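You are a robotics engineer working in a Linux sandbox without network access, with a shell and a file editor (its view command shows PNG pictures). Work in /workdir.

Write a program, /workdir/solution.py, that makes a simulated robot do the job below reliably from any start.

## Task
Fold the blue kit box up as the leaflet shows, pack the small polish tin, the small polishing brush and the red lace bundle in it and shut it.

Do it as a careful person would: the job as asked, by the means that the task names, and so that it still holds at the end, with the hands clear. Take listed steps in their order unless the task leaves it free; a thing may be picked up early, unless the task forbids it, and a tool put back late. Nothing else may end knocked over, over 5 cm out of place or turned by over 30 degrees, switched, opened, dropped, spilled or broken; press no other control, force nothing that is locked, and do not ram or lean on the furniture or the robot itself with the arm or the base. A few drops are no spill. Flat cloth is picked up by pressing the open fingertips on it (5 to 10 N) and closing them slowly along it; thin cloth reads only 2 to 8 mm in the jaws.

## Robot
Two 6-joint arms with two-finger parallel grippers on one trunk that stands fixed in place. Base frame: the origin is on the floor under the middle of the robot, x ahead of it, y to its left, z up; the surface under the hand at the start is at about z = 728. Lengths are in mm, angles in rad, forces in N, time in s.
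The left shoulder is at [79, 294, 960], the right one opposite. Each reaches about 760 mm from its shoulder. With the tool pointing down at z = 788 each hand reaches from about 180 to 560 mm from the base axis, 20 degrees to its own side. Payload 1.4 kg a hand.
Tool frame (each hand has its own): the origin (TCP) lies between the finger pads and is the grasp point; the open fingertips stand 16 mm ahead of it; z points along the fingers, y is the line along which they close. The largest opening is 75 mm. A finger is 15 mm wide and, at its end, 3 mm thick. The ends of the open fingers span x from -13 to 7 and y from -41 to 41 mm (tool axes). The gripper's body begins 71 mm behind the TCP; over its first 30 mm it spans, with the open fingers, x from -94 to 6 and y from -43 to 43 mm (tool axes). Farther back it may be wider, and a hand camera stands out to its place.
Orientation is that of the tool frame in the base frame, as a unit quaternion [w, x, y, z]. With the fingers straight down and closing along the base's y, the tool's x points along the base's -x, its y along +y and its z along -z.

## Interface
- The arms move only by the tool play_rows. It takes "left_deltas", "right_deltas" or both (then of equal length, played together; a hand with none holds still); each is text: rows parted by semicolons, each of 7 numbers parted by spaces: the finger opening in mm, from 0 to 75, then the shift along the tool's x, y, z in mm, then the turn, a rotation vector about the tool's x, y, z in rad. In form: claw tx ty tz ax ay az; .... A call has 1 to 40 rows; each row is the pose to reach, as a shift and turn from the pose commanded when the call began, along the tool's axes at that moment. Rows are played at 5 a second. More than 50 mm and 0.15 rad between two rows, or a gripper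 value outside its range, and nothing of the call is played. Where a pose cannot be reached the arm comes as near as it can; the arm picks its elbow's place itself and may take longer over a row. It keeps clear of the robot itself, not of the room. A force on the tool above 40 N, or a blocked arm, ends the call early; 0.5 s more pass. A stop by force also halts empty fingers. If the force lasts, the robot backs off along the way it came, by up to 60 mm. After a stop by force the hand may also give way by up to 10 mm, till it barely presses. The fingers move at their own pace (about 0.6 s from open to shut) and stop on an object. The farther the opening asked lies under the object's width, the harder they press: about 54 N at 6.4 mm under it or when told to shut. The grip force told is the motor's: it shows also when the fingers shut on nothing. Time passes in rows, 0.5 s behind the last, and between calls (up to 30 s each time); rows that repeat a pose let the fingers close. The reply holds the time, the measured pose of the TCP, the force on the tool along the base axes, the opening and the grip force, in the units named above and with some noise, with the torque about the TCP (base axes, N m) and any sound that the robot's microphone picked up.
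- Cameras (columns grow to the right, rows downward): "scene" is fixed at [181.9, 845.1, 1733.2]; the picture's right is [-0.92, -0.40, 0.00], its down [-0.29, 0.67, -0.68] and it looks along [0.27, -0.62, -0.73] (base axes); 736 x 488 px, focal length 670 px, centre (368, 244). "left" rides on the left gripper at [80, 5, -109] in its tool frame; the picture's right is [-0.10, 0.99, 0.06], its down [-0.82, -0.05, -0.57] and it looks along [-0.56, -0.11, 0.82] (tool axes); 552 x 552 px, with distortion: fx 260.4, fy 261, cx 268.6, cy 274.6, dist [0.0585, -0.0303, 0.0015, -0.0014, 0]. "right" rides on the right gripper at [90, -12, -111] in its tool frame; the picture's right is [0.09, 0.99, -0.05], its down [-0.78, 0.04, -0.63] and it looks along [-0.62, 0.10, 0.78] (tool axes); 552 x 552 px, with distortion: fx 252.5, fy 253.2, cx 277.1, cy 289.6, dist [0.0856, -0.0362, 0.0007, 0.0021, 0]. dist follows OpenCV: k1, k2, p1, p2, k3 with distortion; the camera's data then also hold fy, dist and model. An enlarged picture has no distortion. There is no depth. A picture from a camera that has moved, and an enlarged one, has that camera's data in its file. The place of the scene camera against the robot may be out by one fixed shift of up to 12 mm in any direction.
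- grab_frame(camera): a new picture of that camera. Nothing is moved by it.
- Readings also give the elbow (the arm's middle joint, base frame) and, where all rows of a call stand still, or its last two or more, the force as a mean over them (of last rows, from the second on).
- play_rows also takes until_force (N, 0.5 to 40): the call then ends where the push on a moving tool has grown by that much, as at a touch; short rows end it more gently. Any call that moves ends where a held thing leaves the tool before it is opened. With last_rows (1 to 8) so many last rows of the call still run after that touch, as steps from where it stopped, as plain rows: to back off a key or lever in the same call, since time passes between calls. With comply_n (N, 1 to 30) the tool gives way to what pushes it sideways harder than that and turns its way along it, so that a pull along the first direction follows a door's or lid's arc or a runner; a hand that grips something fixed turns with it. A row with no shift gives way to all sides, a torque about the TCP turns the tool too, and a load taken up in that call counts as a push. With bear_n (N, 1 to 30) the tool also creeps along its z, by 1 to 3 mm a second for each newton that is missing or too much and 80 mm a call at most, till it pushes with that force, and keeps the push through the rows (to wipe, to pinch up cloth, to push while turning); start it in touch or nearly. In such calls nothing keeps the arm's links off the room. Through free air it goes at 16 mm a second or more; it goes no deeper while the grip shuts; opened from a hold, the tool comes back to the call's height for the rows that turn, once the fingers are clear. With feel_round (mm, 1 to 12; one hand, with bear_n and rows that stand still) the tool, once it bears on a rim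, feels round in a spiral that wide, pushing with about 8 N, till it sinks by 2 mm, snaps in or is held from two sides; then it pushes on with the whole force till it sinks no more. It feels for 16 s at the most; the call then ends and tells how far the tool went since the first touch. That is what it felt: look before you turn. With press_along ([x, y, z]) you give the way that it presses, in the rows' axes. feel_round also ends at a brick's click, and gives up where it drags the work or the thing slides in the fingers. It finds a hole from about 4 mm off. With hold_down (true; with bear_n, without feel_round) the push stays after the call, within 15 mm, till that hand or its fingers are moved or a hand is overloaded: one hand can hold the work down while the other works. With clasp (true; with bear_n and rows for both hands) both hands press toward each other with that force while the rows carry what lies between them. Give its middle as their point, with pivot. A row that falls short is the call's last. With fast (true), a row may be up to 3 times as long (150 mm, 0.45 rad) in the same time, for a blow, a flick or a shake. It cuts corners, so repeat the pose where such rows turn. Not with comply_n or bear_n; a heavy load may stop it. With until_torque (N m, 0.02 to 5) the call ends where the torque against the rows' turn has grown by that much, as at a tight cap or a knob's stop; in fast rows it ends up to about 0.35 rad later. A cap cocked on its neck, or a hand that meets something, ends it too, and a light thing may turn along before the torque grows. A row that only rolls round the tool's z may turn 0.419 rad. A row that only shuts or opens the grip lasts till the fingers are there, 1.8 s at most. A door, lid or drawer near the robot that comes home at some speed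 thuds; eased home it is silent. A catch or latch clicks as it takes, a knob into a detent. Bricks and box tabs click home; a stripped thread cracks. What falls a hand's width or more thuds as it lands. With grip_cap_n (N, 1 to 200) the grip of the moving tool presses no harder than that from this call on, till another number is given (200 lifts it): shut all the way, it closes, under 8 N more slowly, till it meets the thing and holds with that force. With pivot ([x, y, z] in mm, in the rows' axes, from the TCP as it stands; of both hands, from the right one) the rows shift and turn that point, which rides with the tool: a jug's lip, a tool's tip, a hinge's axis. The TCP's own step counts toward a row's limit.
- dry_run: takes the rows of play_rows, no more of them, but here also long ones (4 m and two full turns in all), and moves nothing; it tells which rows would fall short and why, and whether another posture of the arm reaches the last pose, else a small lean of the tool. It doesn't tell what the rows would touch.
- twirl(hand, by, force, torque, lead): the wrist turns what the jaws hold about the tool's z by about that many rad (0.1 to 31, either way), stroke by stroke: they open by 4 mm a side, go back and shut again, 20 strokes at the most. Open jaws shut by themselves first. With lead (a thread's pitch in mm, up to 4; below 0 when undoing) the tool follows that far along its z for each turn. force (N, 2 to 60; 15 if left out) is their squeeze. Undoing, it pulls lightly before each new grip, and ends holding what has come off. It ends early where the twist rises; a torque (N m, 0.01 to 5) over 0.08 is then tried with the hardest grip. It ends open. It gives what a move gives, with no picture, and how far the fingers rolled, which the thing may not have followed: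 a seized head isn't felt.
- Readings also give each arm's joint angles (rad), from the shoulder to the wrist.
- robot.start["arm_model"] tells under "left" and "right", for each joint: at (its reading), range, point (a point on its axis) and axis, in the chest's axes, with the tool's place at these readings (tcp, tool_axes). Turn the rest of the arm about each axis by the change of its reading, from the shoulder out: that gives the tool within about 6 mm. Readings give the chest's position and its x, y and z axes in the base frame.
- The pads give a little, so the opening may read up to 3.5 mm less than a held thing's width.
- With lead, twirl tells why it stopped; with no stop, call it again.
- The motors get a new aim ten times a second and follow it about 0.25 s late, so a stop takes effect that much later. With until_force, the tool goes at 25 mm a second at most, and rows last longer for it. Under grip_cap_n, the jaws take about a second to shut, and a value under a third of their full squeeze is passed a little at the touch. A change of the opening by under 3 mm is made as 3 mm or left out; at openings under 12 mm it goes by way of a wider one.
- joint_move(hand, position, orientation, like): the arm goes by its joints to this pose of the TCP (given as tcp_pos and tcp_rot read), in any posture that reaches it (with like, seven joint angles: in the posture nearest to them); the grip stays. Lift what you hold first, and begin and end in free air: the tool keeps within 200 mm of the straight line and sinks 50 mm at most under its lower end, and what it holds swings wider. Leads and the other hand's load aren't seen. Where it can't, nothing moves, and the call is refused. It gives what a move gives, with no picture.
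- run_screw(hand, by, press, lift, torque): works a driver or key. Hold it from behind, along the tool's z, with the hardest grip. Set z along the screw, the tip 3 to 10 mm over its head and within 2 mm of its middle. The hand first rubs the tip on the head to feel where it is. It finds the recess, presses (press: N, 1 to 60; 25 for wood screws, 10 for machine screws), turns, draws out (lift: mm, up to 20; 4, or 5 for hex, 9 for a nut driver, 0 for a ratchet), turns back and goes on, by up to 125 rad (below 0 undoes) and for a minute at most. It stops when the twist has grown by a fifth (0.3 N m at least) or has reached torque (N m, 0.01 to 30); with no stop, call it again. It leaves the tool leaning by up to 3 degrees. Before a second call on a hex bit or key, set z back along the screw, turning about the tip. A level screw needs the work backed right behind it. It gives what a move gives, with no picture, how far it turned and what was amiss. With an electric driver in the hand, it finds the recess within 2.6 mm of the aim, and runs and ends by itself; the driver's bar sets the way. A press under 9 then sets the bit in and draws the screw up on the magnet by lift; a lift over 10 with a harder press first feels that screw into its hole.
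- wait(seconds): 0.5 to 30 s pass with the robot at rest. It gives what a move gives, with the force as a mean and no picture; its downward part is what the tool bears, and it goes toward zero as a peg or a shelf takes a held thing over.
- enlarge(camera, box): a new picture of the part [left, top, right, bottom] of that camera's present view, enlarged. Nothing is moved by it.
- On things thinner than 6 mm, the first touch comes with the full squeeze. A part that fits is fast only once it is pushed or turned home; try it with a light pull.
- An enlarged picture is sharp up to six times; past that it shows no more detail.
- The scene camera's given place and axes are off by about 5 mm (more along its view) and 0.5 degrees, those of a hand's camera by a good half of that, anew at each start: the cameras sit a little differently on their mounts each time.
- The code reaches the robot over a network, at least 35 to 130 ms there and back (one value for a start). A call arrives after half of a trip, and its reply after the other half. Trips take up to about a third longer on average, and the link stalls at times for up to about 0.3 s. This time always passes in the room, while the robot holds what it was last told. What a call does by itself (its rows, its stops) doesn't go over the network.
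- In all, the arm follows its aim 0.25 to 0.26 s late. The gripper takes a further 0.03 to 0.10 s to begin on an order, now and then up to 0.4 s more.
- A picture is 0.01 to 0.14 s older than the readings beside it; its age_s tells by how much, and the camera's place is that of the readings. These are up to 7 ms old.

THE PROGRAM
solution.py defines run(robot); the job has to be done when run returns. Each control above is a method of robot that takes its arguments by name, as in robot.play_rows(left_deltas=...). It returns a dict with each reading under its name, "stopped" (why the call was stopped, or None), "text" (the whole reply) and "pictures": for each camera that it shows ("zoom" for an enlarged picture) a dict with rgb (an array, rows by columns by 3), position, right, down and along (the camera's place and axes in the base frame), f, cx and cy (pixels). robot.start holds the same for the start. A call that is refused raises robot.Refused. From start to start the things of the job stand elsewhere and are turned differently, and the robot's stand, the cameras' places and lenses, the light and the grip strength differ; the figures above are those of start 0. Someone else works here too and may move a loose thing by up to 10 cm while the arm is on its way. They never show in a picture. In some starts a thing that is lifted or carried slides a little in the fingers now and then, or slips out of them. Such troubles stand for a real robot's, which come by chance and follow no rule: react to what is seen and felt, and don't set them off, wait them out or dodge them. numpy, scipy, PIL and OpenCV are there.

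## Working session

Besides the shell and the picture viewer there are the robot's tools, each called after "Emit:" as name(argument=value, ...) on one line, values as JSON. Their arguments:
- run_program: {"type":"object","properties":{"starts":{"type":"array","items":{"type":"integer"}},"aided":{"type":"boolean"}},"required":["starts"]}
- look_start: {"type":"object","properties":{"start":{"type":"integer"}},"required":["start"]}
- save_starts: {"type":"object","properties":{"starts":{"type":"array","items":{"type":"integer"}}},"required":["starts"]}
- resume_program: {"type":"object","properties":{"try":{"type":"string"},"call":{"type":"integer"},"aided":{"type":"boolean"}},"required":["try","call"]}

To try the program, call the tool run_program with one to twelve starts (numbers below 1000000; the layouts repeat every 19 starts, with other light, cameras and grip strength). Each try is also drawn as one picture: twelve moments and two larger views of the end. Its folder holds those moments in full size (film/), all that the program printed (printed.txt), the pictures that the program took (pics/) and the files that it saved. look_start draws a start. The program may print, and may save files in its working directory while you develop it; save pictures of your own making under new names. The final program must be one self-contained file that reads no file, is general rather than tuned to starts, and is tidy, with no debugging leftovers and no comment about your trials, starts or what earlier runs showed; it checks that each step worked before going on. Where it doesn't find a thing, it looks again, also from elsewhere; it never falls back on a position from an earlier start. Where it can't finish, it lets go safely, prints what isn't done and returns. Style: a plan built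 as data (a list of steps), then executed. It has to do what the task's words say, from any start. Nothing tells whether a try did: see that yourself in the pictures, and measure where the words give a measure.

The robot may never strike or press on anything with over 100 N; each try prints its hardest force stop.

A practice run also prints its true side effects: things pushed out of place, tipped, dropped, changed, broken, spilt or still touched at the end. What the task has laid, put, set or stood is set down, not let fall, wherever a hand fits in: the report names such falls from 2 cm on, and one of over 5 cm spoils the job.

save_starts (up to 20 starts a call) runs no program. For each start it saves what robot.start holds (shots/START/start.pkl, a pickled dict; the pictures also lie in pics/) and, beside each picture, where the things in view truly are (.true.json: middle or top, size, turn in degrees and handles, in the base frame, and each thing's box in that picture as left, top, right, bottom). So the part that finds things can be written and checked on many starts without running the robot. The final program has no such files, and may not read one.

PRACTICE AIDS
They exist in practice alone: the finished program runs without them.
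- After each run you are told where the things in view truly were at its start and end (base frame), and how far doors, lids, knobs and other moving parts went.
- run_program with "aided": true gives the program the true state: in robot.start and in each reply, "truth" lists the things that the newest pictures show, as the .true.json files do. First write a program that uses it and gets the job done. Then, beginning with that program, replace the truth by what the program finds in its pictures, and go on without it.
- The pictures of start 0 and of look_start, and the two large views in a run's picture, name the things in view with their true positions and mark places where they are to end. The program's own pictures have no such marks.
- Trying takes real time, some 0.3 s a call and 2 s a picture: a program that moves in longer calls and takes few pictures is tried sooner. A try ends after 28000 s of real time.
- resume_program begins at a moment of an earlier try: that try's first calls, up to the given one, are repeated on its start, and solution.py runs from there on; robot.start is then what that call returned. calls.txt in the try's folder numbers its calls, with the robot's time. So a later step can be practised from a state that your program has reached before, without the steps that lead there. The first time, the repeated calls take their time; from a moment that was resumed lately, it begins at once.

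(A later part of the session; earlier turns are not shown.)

```bash
cd /workdir && cat src/a_core.py src/b_box.py
```

```text
"""Folds a flat mailer box, packs three shoe-care things in it and shuts it."""
from dataclasses import dataclass, field, replace

import cv2
import numpy as np
from scipy.linalg import block_diag
from scipy.spatial.transform import Rotation

LEFT, RIGHT = HANDS = ('left', 'right')
OTHER = {LEFT: RIGHT, RIGHT: LEFT}
SIDE = {LEFT: 1.0, RIGHT: -1.0}
X, Y, Z = np.eye(3)


class Failed(Exception):
    """A step did not have the effect that it should have."""


# ---------------------------------------------------------------- geometry

def vec(*values):
    return np.array(values, float)


def unit(v):
    return np.asarray(v, float) / np.linalg.norm(v)


def exp(turn):
    return cv2.Rodrigues(np.asarray(turn, float))[0]


def log(matrix):
    return Rotation.from_matrix(matrix).as_rotvec()


def rot(axis, degrees):
    return exp(unit(axis) * np.radians(degrees))


def wrap(degrees):
    return (degrees + 180) % 360 - 180


def limit(v, size):
    return v * min(1.0, size / (np.linalg.norm(v) + 1e-9))


# -------------------------------------------------------------------- arms

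TIP = 16.0                                  # from the TCP to the fingertips
WRIST_TO_TIP = vec(44, 0, 166.3 + TIP)
DOWN = np.diag([-1.0, 1.0, -1.0])
STIFFNESS = vec(80, 80, 80, 10, 10, 10) * 1e3               # N mm / rad
FRICTION = vec([6.5, 21, 10, 13, 10, 11], [5.5, 21, 17, 13, 11, 11]) * 1e-3
JOINT_LOW = vec(-2.0, -1.5, 0.38, -1.5, -1.5, -2.02)
JOINT_HIGH = vec(2.0, 2.0, 3.0, 1.5, 1.5, 2.02)

# What parts the readings from the true pose, and the spread of each part.
OFFSET, LASH, SAG, GAIN, MOUNT, LENS = (slice(i, i + 6) for i in range(0, 36, 6))
ERROR_SPREAD = np.r_[[.03] * 6, [.001] * 6, .002, .002, .002, .015, .015, .02, [.012] * 6,
                     8, 8, 8, .008, .008, .008, 2.5, 2.5, 2.5, .005, .005, .005]
ERROR_MEAN = np.r_[[0] * 6, -.0026, -.001, 0, -.0005, -.001, -.001, [0] * 24]


@dataclass
class Goal:
    """Where the point between the fingertips is to be, and what it is to press with."""
    tip: np.ndarray
    axes: np.ndarray
    gap: float
    force: np.ndarray = field(default_factory=lambda: np.zeros(3))

    def towards(self, other, share):
        return Goal(self.tip + (other.tip - self.tip) * share,
                    self.axes @ exp(log(self.axes.T @ other.axes) * share), other.gap,
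                    self.force + (other.force - self.force) * share)

    def shifted(self, by):
        return replace(self, tip=self.tip + by, force=np.zeros(3))


class Arm:
    """One arm's kinematics, its calibration and what it was last told."""

    def __init__(self, name, reply):
        self.name, self.side = name, SIDE[name]
        self.foot = vec(60, 300 * self.side, 960)
        self.error = ERROR_MEAN.copy()
        self.friction = FRICTION.copy()
        self.sense = np.zeros(6)
        self.read(reply)
        self.command = self.forward(self.joints)
        self.goal = Goal(*self.pose(), float(np.clip(self.gap, 0, 75)))

    def read(self, reply):
        q, s = reply[self.name + '_joint angles'], self.side
        self.joints = vec(-s * q[0], q[1], q[3], q[4], s * (q[5] - np.pi / 2), s * q[6])
        self.gap = reply[self.name + '_opening']

    def chain(self, q):
        """A point on each joint's axis, the axes, and the pose of the fingertips."""
        swing = exp(Z * q[0])
        shoulder = self.foot + swing @ vec(20, 0, 0)
        elbow = shoulder + swing @ exp(Y * q[1]) @ vec(0, 0, 264)
        cuff = elbow + swing @ exp(Y * (q[1] + q[2] - np.pi / 2)) @ vec(245, 0, 60)
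        pitch = swing @ exp(Y * (q[1] + q[2] + q[3] - np.pi))
        wrist = cuff - 74 * pitch[:, 2]
        axes = pitch @ exp(X * q[4]) @ exp(Z * q[5]) @ DOWN
        return (np.array([self.foot, shoulder, elbow, cuff, wrist, wrist]),
                np.array([Z, swing[:, 1], swing[:, 1], swing[:, 1], pitch[:, 0], -axes[:, 2]]),
                wrist + axes @ WRIST_TO_TIP, axes)

    def forward(self, q):
        return self.chain(q)[2:]

    def inverse(self, tip, axes):
        wrist = tip - axes @ WRIST_TO_TIP - self.foot
        swing = np.arctan2(wrist[1], wrist[0])
        back = exp(-Z * swing)
        m = back @ axes @ DOWN
        pitch = np.arctan2(m[0, 2], m[2, 2])
        x, _, z = back @ wrist + exp(Y * pitch) @ vec(0, 0, 74) - vec(20, 0, 0)
        upper, fore = 264, np.hypot(245, 60)
        bend = np.arccos(np.clip((x * x + z * z - upper ** 2 - fore ** 2) / (2 * upper * fore), -1, 1))
        lift = np.arctan2(x, z) - np.arctan2(fore * np.sin(bend), upper + fore * np.cos(bend))
        elbow = bend + np.arctan2(60, 245)
        return vec(swing, lift, elbow, pitch + np.pi - lift - elbow,
                   -np.arcsin(np.clip(m[1, 2], -1, 1)), np.arctan2(m[1, 0], m[1, 1]))

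    def jacobian(self, q):
        points, directions, tip, _ = self.chain(q)
        return np.cross(directions, tip - points).T

    def causes(self, q, sense):
        """What each joint's misreading grows with: nothing, direction, load and angle."""
        p, directions, _, axes = self.chain(q)
        masses = [(1, 1.47, (p[1] + p[2]) / 2), (2, .98, (p[2] + p[3]) / 2), (3, .47, p[4]),
                  (4, .4, p[4]), (5, .7, p[4] + axes @ vec(10, 0, 85))]
        load = sum((np.cross(at - p, -.00981 * kg * Z) * directions).sum(1) * (np.arange(6) <= link)
                   for link, kg, at in masses)
        return np.array([np.ones(6), sense, load, q - vec(-.6 * self.side, .6, 1.6, .5, 0, 0)])

    def misreading(self, q, sense):
        return (self.causes(q, sense) * self.error[:24].reshape(4, 6)).sum(0)

    def pose(self, q=None, sense=None):
        """The true pose of the fingertips at these readings (the latest, if none are given)."""
        q, sense = (self.joints, self.sense) if q is None else (q, sense)
        tip, axes = self.forward(q + self.misreading(q, sense))
        shift, turn = self.error[MOUNT][:3], exp(self.error[MOUNT][3:])
        return self.foot + shift + turn @ (tip - self.foot), turn @ axes

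    def solve(self, goal):
        """The readings at which the fingertips truly are at the goal."""
        shift, turn = self.error[MOUNT][:3], exp(self.error[MOUNT][3:])
        q = self.inverse(self.foot + turn.T @ (goal.tip - self.foot - shift), turn.T @ goal.axes)
        return q - self.misreading(q - self.error[OFFSET], self.sense)

    def reaches(self, goal):
        q = self.solve(goal)
        return bool(np.all((q > JOINT_LOW) & (q < JOINT_HIGH)))

    def orders(self, goals):
        """Poses to command so that the soft, sticking joints follow the goals."""
        last, out = self.solve(self.goal), []
        for goal in goals:
            q = self.solve(goal)
            self.sense = np.clip(self.sense + (q - last) / .002, -1, 1)
            last = q = self.solve(goal)
            lead = (self.friction[0] * (1 + self.sense) - self.friction[1] * (1 - self.sense)) / 2
            out.append((*self.forward(q + lead + goal.force @ self.jacobian(q) / STIFFNESS), goal.gap))
        return out

    def rows(self, orders):
        origin, axes = self.command[0] - TIP * self.command[1][:, 2], self.command[1]
        return ';'.join(' '.join(f'{v:.5f}' for v in (gap, *(tip - TIP * r[:, 2] - origin) @ axes, *log(axes.T @ r)))
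                        for tip, r, gap in orders)

    def learn_friction(self):
        """After a free move: how far each joint came to rest short of its order."""
        short = (self.inverse(*self.command) - self.joints) * self.sense
        for j in np.flatnonzero(np.abs(self.sense) == 1):
            way = int(self.sense[j] < 0)
            self.friction[way, j] += .3 * np.clip(short[j] - self.friction[way, j], -.006, .006)

    def balls(self, goal):
        """Spheres (x, y, z, radius) that cover the hand and the forearm."""
        half = goal.gap / 2
        local = [(-44, 0, -131, 35), (-44, 0, -181, 36), (20, 0, -124, 12), (55, 0, -131, 12), (90, 0, -134, 24)]
        for s in (1, -1):
            local += [(-3, s * (half + 2), -8, 8), (-12, s * (half + 4), -31, 14), (-25, s * (half + 4), -61, 22),
                      (-80, s * (half + 6), -76, 14), (-15, s * 30, -91, 25), (-70, s * 30, -91, 25)]
        local = np.array(local)
        p, directions = self.chain(self.inverse(goal.tip, goal.axes))[:2]
        links = [p[4] + 60 * directions[4], (p[3] + p[4]) / 2, *np.linspace(p[3], p[2], 7)]
        return np.r_[np.c_[local[:, :3] @ goal.axes.T + goal.tip, local[:, 3]], np.c_[links, [36] * 9]]


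def body_clearance(balls):
    """The room between spheres and the plate that the arms stand on."""
    ahead, off = balls[:, 0] - 170, np.maximum(792 - balls[:, 2], balls[:, 2] - 864)
    return (np.hypot(np.maximum(ahead, 0), np.maximum(off, 0)) - balls[:, 3]).min()


def clearance(a, b):
    return (np.linalg.norm(a[:, None, :3] - b[None, :, :3], axis=2) - a[:, None, 3] - b[None, :, 3]).min()


class Rig:
    """Moves both arms in true base-frame coordinates."""

    def __init__(self, robot):
        self.robot = robot
        self.arms = {hand: Arm(hand, robot.start) for hand in HANDS}

    def read(self, reply):
        for arm in self.arms.values():
            arm.read(reply)
        return reply

    def move(self, paths, step=20, turn=.08, hold=1):
        """Takes each hand through its list of goals; the hands keep in step."""
        goals = {hand: [self.arms[hand].goal] for hand in paths}
        for i in range(max(map(len, paths.values()))):
            legs = {hand: (goals[hand][-1], path[min(i, len(path) - 1)]) for hand, path in paths.items()}
            count = int(max(max(np.linalg.norm(b.tip - a.tip) / step, np.linalg.norm(log(a.axes.T @ b.axes)) / turn,
                                np.linalg.norm(b.force - a.force) / 2) for a, b in legs.values())) + 1
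            for hand, (a, b) in legs.items():
                goals[hand] += [a.towards(b, (k + 1) / count) for k in range(count)]
        orders = {}
        for hand, path in goals.items():
            orders[hand] = self.arms[hand].orders(path[1:])
            orders[hand] += orders[hand][-1:] * hold
            self.arms[hand].goal = path[-1]
        self.play(orders)

    def play(self, orders):
        """Sends the orders, cut into rows that are short enough."""
        rows = {hand: [Goal(*self.arms[hand].command, 0)] for hand in orders}
        for row in zip(*orders.values()):
            legs = {hand: (rows[hand][-1], Goal(*order)) for hand, order in zip(orders, row)}
            count = int(max(max(np.linalg.norm(b.tip - a.tip) / 46, np.linalg.norm(log(a.axes.T @ b.axes)) / .145)
                            for a, b in legs.values())) + 1
            for hand, (a, b) in legs.items():
                rows[hand] += [a.towards(b, (k + 1) / count) for k in range(count)]
        for first in range(1, max(map(len, rows.values())), 40):
            part = {hand: [(g.tip, g.axes, g.gap) for g in rows[hand][first:first + 40]] for hand in rows}
            reply = self.read(self.robot.play_rows(
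                **{hand + '_deltas': self.arms[hand].rows(part[hand]) for hand in part}))
            for hand in part:
                self.arms[hand].command = part[hand][-1][:2]
            short = [line for line in reply['text'].split('\n') if 'out of reach' in line]
            if 'left the tool' in (reply['stopped'] or ''):
                print('  >>', reply['stopped'])
                for hand in part:
                    self.arms[hand].command = self.arms[hand].forward(self.arms[hand].joints)
                return self.play({hand: orders[hand][-1:] * 3 for hand in orders})
            if reply['stopped'] or short:
                raise Failed(f'a move was cut short ({reply["stopped"] or short[0]})')

    def push(self, hand, goals, ways, most, settle=2):
        """Follows the goals against a resistance along the ways, with as much force as that takes."""
        arm = self.arms[hand]
        along, across = 0.0, np.zeros(3)
        for goal, way in [*zip(goals, ways)] + [(goals[-1], ways[-1])] * settle:
            across = limit(across - way * (across @ way), 2)
            self.move({hand: [replace(goal, force=goal.force + along * way + across)]}, step=6)
            j = arm.jacobian(arm.joints)
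            more = .6 * np.linalg.solve(j / STIFFNESS @ j.T, goal.tip - arm.pose()[0])
            along = np.clip(along + more @ way, -goal.force @ way - 1, most - goal.force @ way)
            across += more


# ----------------------------------------------------------- the box's shape
#
# Box frame: the origin is on the table under the middle of the floor, X runs along
# the front wall to the right, Y from the front wall to the lid, and Z is up.

CARD = 3.0


def flipped(outline):
    return [(-x, y) for x, y in reversed(outline)]


def symmetric(half):
    return half + flipped(half)


def cut_blank():
    """For each panel: the panel it hangs on, a point on the crease, its axis, and the convex outline."""
    panels = {
        'floor': (None, (0, 0), X, symmetric([(96.5, -66.5), (96.5, 66.5)])),
        'front wall': ('floor', (0, -66.5), -X, symmetric([(98, -111.5), (98, -66.5)])),
        'wall top': ('front wall', (0, -111.5), -X, symmetric([(94, -118.5), (94, -111.5)])),
        'inner wall': ('wall top', (0, -118.5), -X, symmetric([(90.3, -160.6), (94, -118.5)])),
        'back wall': ('floor', (0, 66.5), X, symmetric([(96.5, 66.5), (96.5, 111.5)])),
        'lid': ('back wall', (0, 111.5), X, symmetric([(92.3, 111.5), (92.3, 234.5)])),
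        'flap': ('lid', (0, 234.5), X, symmetric([(87, 234.5), (76, 270.8)]))}
    for hand, drawn in (RIGHT, list), (LEFT, flipped):
        s, side = -SIDE[hand], hand + ' side'
        panels.update({
            side: ('floor', (96.5 * s, 0), -s * Y, drawn([(96.5, -63.5), (141.5, -63.5), (141.5, 63.5), (96.5, 63.5)])),
            hand + ' front ear': (side, (0, -63.2), -X, drawn(
                [(99.6, -121.3), (129.5, -121.3), (139.7, -102), (139.7, -63.2), (99.6, -63.2)])),
            hand + ' back ear': (side, (0, 63.2), X, drawn(
                [(99.6, 63.2), (139.7, 63.2), (139.7, 96), (129.5, 115.3), (99.6, 115.3)])),
            hand + ' wing': ('lid', (92.3 * s, 0), -s * Y, drawn(
                [(92.3, 118), (98, 119.5), (104, 123), (110, 128.5), (116, 136), (129, 159), (129, 213.5),
                 (92.3, 227.5)])),
            hand + ' tab': ('inner wall', (0, -160.6), -X, drawn([(36, -160.6), (38, -163.6), (68, -163.6), (70, -160.6)]))})
    return panels


class Panel:
    """One rigid piece of the blank, with points spread along the rims of its two faces."""

    def __init__(self, parent, point, axis, outline):
        self.parent, self.point, self.axis = parent, vec(*point, CARD / 2), axis
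        corners = np.c_[outline, np.zeros(len(outline))]
        runs = np.roll(corners, -1, 0) - corners
        self.corners = np.r_[corners, corners + CARD * Z]
        self.normals = np.array([np.cross(unit(run), Z) for run in runs])
        self.bounds = (self.normals * corners).sum(1)
        rim = [(corner + run * (k + .5) / count + z * Z, unit(run))
               for corner, run in zip(corners, runs) for count in [int(np.linalg.norm(run) / 5)]
               for k in range(count) for z in (0, CARD)]
        self.rim, self.tangents = map(np.array, zip(*rim))

    def covers(self, points):
        return (points @ self.normals.T <= self.bounds).all(-1)


PANELS = {name: Panel(*data) for name, data in cut_blank().items()}
CREASES = [name for name in PANELS if name != 'floor' and not name.endswith('tab')]
ON_CREASE = {name: np.any([other.covers(panel.rim + .5 * np.cross(panel.tangents, Z)) for key, other in PANELS.items()
                           if key == panel.parent or other.parent == name], 0) for name, panel in PANELS.items()}


def lineage(name):
    """The creases that move a panel."""
    return [] if name == 'floor' else lineage(PANELS[name].parent) + [name]


class Box:
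    """Where the box stands and how far each crease is folded, in degrees."""

    def __init__(self, origin, yaw, angles=None):
        self.origin, self.yaw = np.array(origin, float), yaw
        self.angles = dict(angles or dict.fromkeys(CREASES, 0.0))

    @property
    def axes(self):
        return rot(Z, self.yaw)

    def frames(self):
        """For each panel the turn and the shift that take it from the drawing to the base frame."""
        frames = {None: (self.axes, self.origin)}
        for name, panel in PANELS.items():
            turn, shift = frames[panel.parent]
            fold = rot(panel.axis, self.angles.get(name, 0))
            frames[name] = turn @ fold, shift + turn @ (panel.point - fold @ panel.point)
        del frames[None]
        return frames

    def solids(self):
        return [PANELS[name].corners @ turn.T + shift for name, (turn, shift) in self.frames().items()]

    def cast(self, eye, targets):
        """How far toward each target the card is first met (1 is there), and whether on a blue face."""
        nearest, blue = np.full(targets.shape[:-1], np.inf), np.zeros(targets.shape[:-1], bool)
        for name, (turn, shift) in self.frames().items():
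            start, rays = (eye - shift) @ turn, (targets - eye) @ turn
            for z in (0, CARD):
                far = (z - start[2]) / (rays[..., 2] + 1e-12)
                hit = PANELS[name].covers(start + rays * far[..., None]) & (far > 0) & (far < nearest)
                nearest[hit], blue[hit] = far[hit], (z > 0) == (start[2] > 0)
        return nearest, blue

    def edges(self, view, names=PANELS):
        """Where a view should show blue end: points, the way out of the blue in the picture, and panels."""
        frames, eye = self.frames(), view.camera()[0]
        points = np.concatenate([PANELS[n].rim @ frames[n][0].T + frames[n][1] for n in names])
        tangents = np.concatenate([PANELS[n].tangents @ frames[n][0].T for n in names])
        creased = np.concatenate([ON_CREASE[n] for n in names])
        owners = np.concatenate([[n] * len(PANELS[n].rim) for n in names])
        across = np.cross(tangents, points - eye)
        across *= (np.linalg.norm(points - eye, axis=1) / np.linalg.norm(across, axis=1) / view.focal[0])[:, None]
        nearest, blue = self.cast(eye, points + vec(-2.2, -.7, 0, .7, 2.2)[:, None, None] * across)
        blue |= creased & (np.abs(nearest - 1) < .02)
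        bare = np.where(creased, np.isinf(nearest), ~blue)
        sign = (blue[:2].all(0) & bare[3:].all(0)) * 1.0 - (blue[3:].all(0) & bare[:2].all(0))
        pixels = view.project(points)
        keep = (sign != 0) & (nearest[2] > .99) & (sample(view.free, pixels) > .99)
        out = (view.project(points + sign[:, None] * across) - pixels)[keep]
        return points[keep], out / np.linalg.norm(out, axis=1)[:, None], owners[keep]
```

```bash
cd /workdir && cat src/c_view.py src/d_things.py
```

```text
# ---------------------------------------------------------------- pictures

def sample(image, pixels):
    """The image at these pixel positions, 0 outside it."""
    if not pixels.size:
        return np.zeros(pixels.shape[:-1])
    grid = pixels.astype(np.float32).reshape(-1, pixels.shape[-2], 2)
    return cv2.remap(image, grid, None, cv2.INTER_LINEAR).reshape(pixels.shape[:-1] + image.shape[2:])


def blur(image, sigma):
    return cv2.GaussianBlur(image.astype(np.float32), (0, 0), sigma)


def fill(image, points, value=1):
    cv2.fillConvexPoly(image, cv2.convexHull(np.rint(np.clip(points, -4000, 4000) * 8).astype(np.int32)), value, shift=3)


class Grid:
    """A square raster over the table; columns run along the base's x, rows along its y."""

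    def __init__(self, middle, reach, cell):
        self.cell, self.corner = cell, np.asarray(middle[:2], float) - reach
        steps = [np.arange(0, 2 * r, cell) for r in np.broadcast_to(reach, 2)]
        self.xy = np.stack(np.meshgrid(*steps), -1) + self.corner
        self.shape = self.xy.shape[:2]

    def at(self, z):
        return np.dstack([self.xy, np.full(self.shape, z)])

    def cells(self, points):
        return (points[..., :2] - self.corner) / self.cell

    def paint(self, solids):
        image = np.zeros(self.shape, np.float32)
        for solid in solids:
            fill(image, self.cells(solid))
        return image


class View:
    """A hand camera's picture, with the arm's readings at that moment."""

    def __init__(self, picture, arm, other):
        self.arm, self.joints, self.sense = arm, arm.joints, arm.sense
        tip, axes = arm.forward(arm.joints)
        self.eye = (picture['position'] - tip) @ axes
        self.lens = axes.T @ np.array([picture[k] for k in ('right', 'down', 'along')]).T
        self.focal, self.centre = vec(picture['f'], picture.get('fy', picture['f'])), vec(picture['cx'], picture['cy']) - .5
        self.distortion = picture.get('dist', np.zeros(5))
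        self.wobble = np.zeros(6)           # this picture's own error of pose
        self.rgb = blur(picture['rgb'], .7)
        self.free = self.unhidden(other)
        red, blue = self.rgb[..., 0], self.rgb[..., 2]
        tint = np.log((blue + 4) / (red + 4))
        seen = tint[self.free > 0]
        card = np.clip(np.median(seen[seen > np.percentile(seen, 99) - .3]), .5, 1.1)
        wood = np.median(np.r_[seen[seen < card - .9], card - 1.2])
        self.tint = ((tint - wood) / (card - wood)).astype(np.float32)      # 0 on wood, 1 on card
        self.blueness = (blue - np.exp(wood) * red).astype(np.float32)

    def unhidden(self, other):
        """1 where the picture shows neither this hand nor the other arm."""
        free, half = np.ones(self.rgb.shape[:2], np.float32), self.arm.gap / 2
        finger = [(5, -1, 1), (5, 4, 1), (-6, -1, 1), (-6, 4, 1), (9, -2, -30), (8, 14, -40), (6, -4, -80), (6, 26, -80),
                  (-60, -2, -68), (-60, 24, -68)]
        parts = [[(x, s * (half + y), z) for x, y, z in finger] for s in (1, -1)]
        parts += [[(x, y, z) for x in (8, -94) for y in (-62, 0, 62) for z in (-76, -150)]]
        for part in parts:
            fill(free, self.pixels((part - self.eye) @ self.lens), 0)
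        eye, axes = self.camera()
        for *middle, radius in other.balls(Goal(*other.pose(), other.gap)):
            local = (middle - eye) @ axes
            if local[2] > radius:
                ring = np.array([rot(local, a) @ unit(np.cross(local, X)) for a in range(0, 360, 30)])
                fill(free, self.pixels(local + (radius + 6) * ring), 0)
        return cv2.erode(free, np.ones((9, 9)), borderValue=0)

    def camera(self):
        tip, axes = self.arm.pose(self.joints, self.sense)
        error = self.arm.error[LENS]
        return (tip + axes @ (self.eye + error[:3]) + self.wobble[:3],
                exp(self.wobble[3:]) @ axes @ exp(error[3:]) @ self.lens)

    def sensitivity(self):
        """How the camera shifts and turns with each of the arm's errors."""
        points, directions, _, axes = self.arm.chain(self.joints)
        eye, one, none = self.camera()[0], np.eye(3), np.zeros((3, 3))
        joints = np.c_[np.cross(directions, eye - points), directions].T
        return np.hstack([joints * cause for cause in self.arm.causes(self.joints, self.sense)]
                         + [np.block([[one, np.cross(one, eye - points[0]).T, axes, none], [none, one, none, axes]])])

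    def pixels(self, local):
        k1, k2, p1, p2, k3 = self.distortion
        x, y = np.moveaxis(local[..., :2] / np.maximum(local[..., 2:], 1), -1, 0)
        r = np.minimum(x * x + y * y, 2.6)
        gain, near = 1 + k1 * r + k2 * r ** 2 + k3 * r ** 3, r < 2.6
        return self.centre + self.focal * np.stack([x * gain + near * (2 * p1 * x * y + p2 * (r + 2 * x * x)),
                                                    y * gain + near * (2 * p2 * x * y + p1 * (r + 2 * y * y))], -1)

    def project(self, points):
        eye, axes = self.camera()
        return self.pixels((points - eye) @ axes)

    def shadow(self, points, z):
        """Where the lines of sight through the points meet the level z."""
        eye = self.camera()[0]
        return eye + (points - eye) * (eye[2] - z) / np.maximum(eye[2] - points[..., 2:], 20)

    def find_edges(self, pixels, out, reach):
        """How far along its way out the blue ends near each pixel, and whether it does."""
        steps = np.arange(-reach - 2.5, reach + 2.6, .5)
        lines = pixels[:, None] + out[:, None] * steps[:, None]
        blue, tint, free = (sample(image, lines) for image in (self.blueness, self.tint, self.free))
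        drop = (blue[:, 2:-6] - blue[:, 6:-2]) / (np.abs(blue[:, :-8]) + 8)
        real = (tint[:, :-8] > .65) & (tint[:, :-8] - tint[:, 7:-1] > .22) & (tint[:, 7:-1] < .68) & (free[:, 8:] > .5)
        merit = (drop * real * (1 - .5 * (steps[4:-4] / reach) ** 2))[:, 1:-1]
        row, best = np.arange(len(pixels)), merit.argmax(1) + 1
        before, peak, after = (drop[row, best + k] for k in (-1, 0, 1))
        nudge = np.clip((before - after) / (2 * (before - 2 * peak + after) - 1e-6), -1, 1)
        return steps[4:-4][best] + .5 * nudge, merit[row, best - 1] > .15


# ------------------------------------------------------------ finding the box

WOBBLE = vec(.4, .4, .4, .002, .002, .002)


def match_silhouette(box, views, reach, turns):
    """The box, shifted and turned so that it covers most blue and least else in the views."""
    grid = Grid(box.origin, reach + 290, 5)
    stencil, best = Grid(box.origin, 290, 5), (-np.inf, box)
    maps = [sample(np.interp(v.tint, (.2, .45, .65, .85), (-1, -.2, -.2, 1)).astype(np.float32) * v.free,
                   v.project(grid.at(box.origin[2]))) for v in views]
    for turn in turns:
        turned = Box(box.origin, wrap(box.yaw + turn), box.angles)
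        solids = turned.solids()
        cuts = np.cumsum([len(solid) for solid in solids])[:-1]
        score = sum(cv2.matchTemplate(
            image, stencil.paint(np.split(v.shadow(np.concatenate(solids), box.origin[2]), cuts)), cv2.TM_CCORR)
            for v, image in zip(views, maps))
        _, top, _, cell = cv2.minMaxLoc(score)
        if top > best[0]:
            turned.origin[:2] += vec(*cell) * grid.cell - reach
            best = top, turned
    return best[1], best[0] * grid.cell ** 2


def support(box, views, names=PANELS, reach=2):
    """How many edge points of these panels the views should show, and how many they do."""
    due = met = 0
    for view in views:
        points, out, _ = box.edges(view, names)
        due, met = due + len(points), met + view.find_edges(view.project(points), out, reach)[1].sum()
    return due, met


def scan_crease(box, views, crease, angles):
    """Sets the crease to the angle that the views bear out best."""
    names, expected, merits = [n for n in PANELS if crease in lineage(n)], box.angles[crease], {}
    for box.angles[crease] in angles:
        due, met = support(box, views, names, 2.5)
        merits[box.angles[crease]] = met - .4 * due - .03 * abs(box.angles[crease] - expected)
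    box.angles[crease] = max(merits, key=merits.get)


class Fit:
    """Least squares over the box, each view's wobble and, if asked for, the errors of both arms."""

    def __init__(self, box, views, spread, doubts=None):
        self.box, self.views = box, views
        self.arms = list(doubts or ())
        blocks = [np.diag(np.r_[spread] ** 2.0), *(doubts or {}).values()]
        blocks += [np.diag((WOBBLE if doubts else 2 * WOBBLE) ** 2)] * len(views)
        ends = np.cumsum([len(block) for block in blocks])
        self.parts = {key: slice(a, b) for key, a, b in zip([box, *self.arms, *views], [0, *ends], ends)}
        self.prior = self.weight = block_diag(*map(np.linalg.inv, blocks))
        self.change = np.zeros(ends[-1])

    def slopes(self, view, points, out, owners):
        """How far each point moves along its way in the picture, for each unknown."""
        pixels = view.project(points + np.r_[np.zeros((1, 3)), .01 * np.eye(3)][:, None])
        pull = 100 * ((pixels[1:] - pixels[0]) * out).sum(-1).T
        slopes, frames = np.zeros((len(points), len(self.change))), self.box.frames()
        slopes[:, :3], slopes[:, 3] = pull, np.radians(np.cross(points - self.box.origin, pull)[:, 2])
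        for k, crease in enumerate(CREASES):
            (turn, shift), panel = frames[crease], PANELS[crease]
            moved = np.isin(owners, [n for n in PANELS if crease in lineage(n)])
            slopes[:, 4 + k] = moved * np.radians(np.cross(points - turn @ panel.point - shift, pull) @ turn @ panel.axis)
        slopes[:, self.parts[view]] = -np.c_[pull, np.cross(points - view.camera()[0], pull)]
        if self.arms:
            slopes[:, self.parts[view.arm]] = slopes[:, self.parts[view]] @ view.sensitivity()
        return slopes

    def solve(self, slopes, misses, scale):
        """One robust step that moves the points by their misses."""
        slopes, misses, step = np.concatenate(slopes), np.concatenate(misses), np.zeros(len(self.change))
        for width in (3 * scale, 1.5 * scale, scale, scale):
            weighted = slopes.T * (.1 / width ** 2 / (1 + ((misses - slopes @ step) / width) ** 2) ** 2)
            self.weight = self.prior + weighted @ slopes
            step = np.linalg.solve(self.weight, weighted @ misses - self.prior @ self.change)
        self.apply(step)

    def apply(self, step):
        self.change = self.change + step
        self.box.origin, self.box.yaw = self.box.origin + step[:3], self.box.yaw + step[3]
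        for crease, more in zip(CREASES, step[4:]):
            self.box.angles[crease] += more
        for arm in self.arms:
            arm.error = arm.error + step[self.parts[arm]]
        for view in self.views:
            view.wobble = view.wobble + step[self.parts[view]]

    def undo(self):
        self.apply(-self.change)

    def doubt(self, arm):
        return np.linalg.inv(self.weight)[self.parts[arm], self.parts[arm]]

    def pull_to(self, sightings):
        """Roughly brings the box to where each view by itself shows it."""
        aims = {view: view.project(np.concatenate(seen.solids())) for view, seen in sightings.items()}
        for _ in range(4):
            slopes, misses = [], []
            for view, aim in aims.items():
                keep = sample(view.free, aim) > .5
                points = np.concatenate(self.box.solids())[keep]
                for way in np.eye(2):
                    slopes.append(self.slopes(view, points, way, np.array(['floor'] * len(points))))
                    misses.append((aim[keep] - view.project(points)) @ way)
            self.solve(slopes, misses, max(8, np.abs(np.concatenate(misses)).mean()))

    def follow_edges(self, reaches):
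        for reach in reaches:
            slopes, misses = [], []
            for view in self.views:
                points, out, owners = self.box.edges(view)
                miss, met = view.find_edges(view.project(points), out, reach)
                slopes.append(self.slopes(view, points[met], out[met], owners[met]))
                misses.append(miss[met])
            self.solve(slopes, misses, max(reach / 4, .7))


# ------------------------------------------------- finding the things to pack

def ring(size, off, count):
    """Points round an upright capsule of this length and width, by so much outside its outline."""
    radius, half = size[1] / 2, (size[0] - size[1]) / 2
    along = np.arange(count // 2) / (count // 2) * (np.pi * radius + 2 * half)
    angle = np.minimum(along / radius, np.pi)
    x = half - np.maximum(along - np.pi * radius, 0) + (radius + off) * np.sin(angle)
    return np.r_[(side := np.c_[x, -(radius + off) * np.cos(angle)]), -side]


def weakest(values, share):
    """The mean of the smallest values along the first axis."""
    return np.sort(values, axis=0)[:int(share * len(values))].mean(0)


def tin_likeness(probe, size):
    """A disc full of lettering, with a pale ring and a dark rim, on plain ground."""
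    busy = weakest(probe('busy', np.r_[ring(size, -5, 12), ring(size, -17, 6)]), .5)
    rim, pale = (probe('light', ring(size, off, 16)) for off in (-.5, -4.3))
    return (4 * (busy - weakest(probe('busy', ring(size, 19, 16)), .85)) + weakest(pale - rim, .8) / 2
            + np.minimum(weakest(probe('light', ring(size, 13, 16)) - rim, .6), .15))


def brush_likeness(probe, size):
    """Plain, yellowish wood that is lighter than its bristles and the shade round it."""
    inner, outer = ring(size, -5, 20), ring(size, 2, 20)
    shade = np.minimum(probe('light', outer), probe('low', ring(size, -2, 20)))
    yellower = np.minimum(probe('yellow', inner) - probe('yellow', ring(size, 5, 20)), .25)
    return (weakest(np.minimum(probe('light', inner) - shade, .4) + yellower, .7)
            - 3 * probe('busy', ring(size, -13, 10)).mean(0) - probe('yellow', inner).std(0))


def laces_likeness(probe, size):
    """Two red ends with a white band between them."""
    ends = probe('red', [(x, y) for x in (-27, -20, 20, 27) for y in (-8, 8)] + [(-35, 0), (35, 0)])
    band = probe('red', [(x, y) for x in (-8, 8) for y in (-8, 8)])
    return weakest(ends, .7) - np.maximum(probe('red', ring(size, 6, 16)).mean(0), band.mean(0) + .2)


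@dataclass(frozen=True)
class Thing:
    name: str
    size: tuple
    likeness: callable
    least: float            # the likeness under which it counts as not seen
    column: float           # where along the box it is packed


TIN = Thing('polish tin', (51, 51, 19), tin_likeness, .12, 0)
BRUSH = Thing('polishing brush', (86, 30, 22), brush_likeness, .08, 55)
LACES = Thing('lace bundle', (80, 27, 18), laces_likeness, .3, 55)
THINGS = TIN, BRUSH, LACES


def likeness_maps(thing, views, grid, z, headings):
    """How much each cell looks like the thing at each heading, over the views that see it from above."""
    margin = int(60 / grid.cell) + 1
    rows, columns = grid.shape
    reach = (vec(columns, rows) / 2 + margin) * grid.cell
    wide = Grid(grid.corner - margin * grid.cell + reach, reach, grid.cell)
    total, weights = np.zeros((len(headings), rows, columns)), np.full(grid.shape, .1)
    for view in views:
        points, eye = wide.at(z + thing.size[2] - 3), view.camera()[0]
        pixels = view.project(points)
        seen = cv2.distanceTransform(np.uint8(sample(view.free, pixels) > .5), cv2.DIST_L2, 3) * grid.cell
        steep = (eye[2] - z) / np.linalg.norm(eye - grid.at(z), axis=-1)
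        weight = (seen[margin:-margin, margin:-margin] > thing.size[0] / 2) * np.clip(steep - .55, 0, 1) ** 2 * 5
        if not weight.any():
            continue
        red, green, blue = np.moveaxis(np.log(blur(sample(view.rgb, pixels), 1.3 / grid.cell) + 6), -1, 0)
        maps = {'light': green, 'yellow': (red + green) / 2 - blue, 'red': red - green,
                'low': np.log(sample(view.rgb, view.project(wide.at(z + 4)))[..., 1] + 6),
                'busy': blur(np.minimum(np.hypot(*np.gradient(green)) / grid.cell, .06), 3 / grid.cell)}
        for k, heading in enumerate(headings):
            def probe(kind, spots):
                spots = np.asarray(spots) @ rot(Z, heading)[:2, :2].T / grid.cell + margin + vec(columns - 1, rows - 1) / 2
                return np.array([cv2.getRectSubPix(maps[kind], (columns, rows), tuple(spot)) for spot in spots])
            total[k] += weight * thing.likeness(probe, thing.size)
        weights += weight
    return total / weights


@dataclass
class Place:
    """The middle of a thing's underside, and the heading of its long side."""
    at: np.ndarray
    heading: float

    def outline(self, thing, margin=0):
        return ring(thing.size, margin, 20) @ rot(Z, self.heading)[:2, :2].T + self.at[:2]


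def find_thing(thing, views, grid, z, allowed=True):
    """Where on the grid the views show the thing, or None."""
    headings = np.arange(0, 180, 180 if thing is TIN else 10)
    for _ in range(2):
        maps = likeness_maps(thing, views, grid, z, headings) * allowed
        k, *cell = np.unravel_index(maps.argmax(), maps.shape)
        place = Place(vec(*grid.xy[tuple(cell)], z), headings[k])
        grid, headings, allowed = Grid(place.at, 6, 1), place.heading + np.arange(-8, 9, 2), True
    return place if maps.max() > thing.least else None


def distance_to(mask, grid):
    return cv2.distanceTransform(np.uint8(mask == 0), cv2.DIST_L2, 5) * grid.cell


class TableMap:
    """How far each spot lies inside the table's edge, and from whatever has to stay where it is."""

    def __init__(self, views, box, places):
        self.grid = grid = Grid((500, 0), vec(400, 620), 2.5)
        points, steeps, edges, woods = grid.at(box.origin[2] + 3), [], [], []
        for view in views:
            pixels, eye = view.project(points), view.camera()[0]
            seen = cv2.erode(sample(view.free, pixels), np.ones((7, 7))) > .99
            steeps.append(seen * np.clip((eye[2] - points[..., 2]) / np.linalg.norm(eye - points, axis=-1) - .35, 0, 1) ** 2)
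            slope = np.hypot(*np.gradient(np.log(blur(sample(view.rgb, pixels), .7) + 8), axis=(0, 1))).max(-1)
            edges.append(np.clip(cv2.dilate(slope, np.ones((3, 3))) / .05 - .5, 0, 1))
            woods.append(sample(view.tint, pixels) < .2)
        edge, wood = ((np.array(steeps) * values).sum(0) / (sum(steeps) + .002) for values in (edges, woods))
        loose = grid.paint(box.solids() + [place.outline(thing, 10) for thing, place in places.items()])
        loose = distance_to(loose, grid) < 12
        _, marks, sizes, _ = cv2.connectedComponentsWithStats(np.uint8((edge > .42) & ~loose))
        outlined = (marks > 0) & (sizes[:, 2:4].max(1) * grid.cell > 32)[marks]
        bare = cv2.morphologyEx(np.uint8((wood > .6) & ~outlined | loose), cv2.MORPH_OPEN, np.ones((5, 5)))
        regions = cv2.connectedComponents(bare, connectivity=4)[1]
        bare = regions == regions[tuple(np.rint(grid.cells(box.origin)[::-1]).astype(int))]
        table = grid.paint([grid.xy[bare & (wood > .6)]])
        self.inland = distance_to(1 - table, grid)
        self.room = distance_to((self.inland > 15) & ~bare, grid)

    def inland_at(self, points):
        return sample(self.inland, self.grid.cells(points))

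    def room_at(self, points):
        return sample(self.room - 100, self.grid.cells(points)) + 100
```

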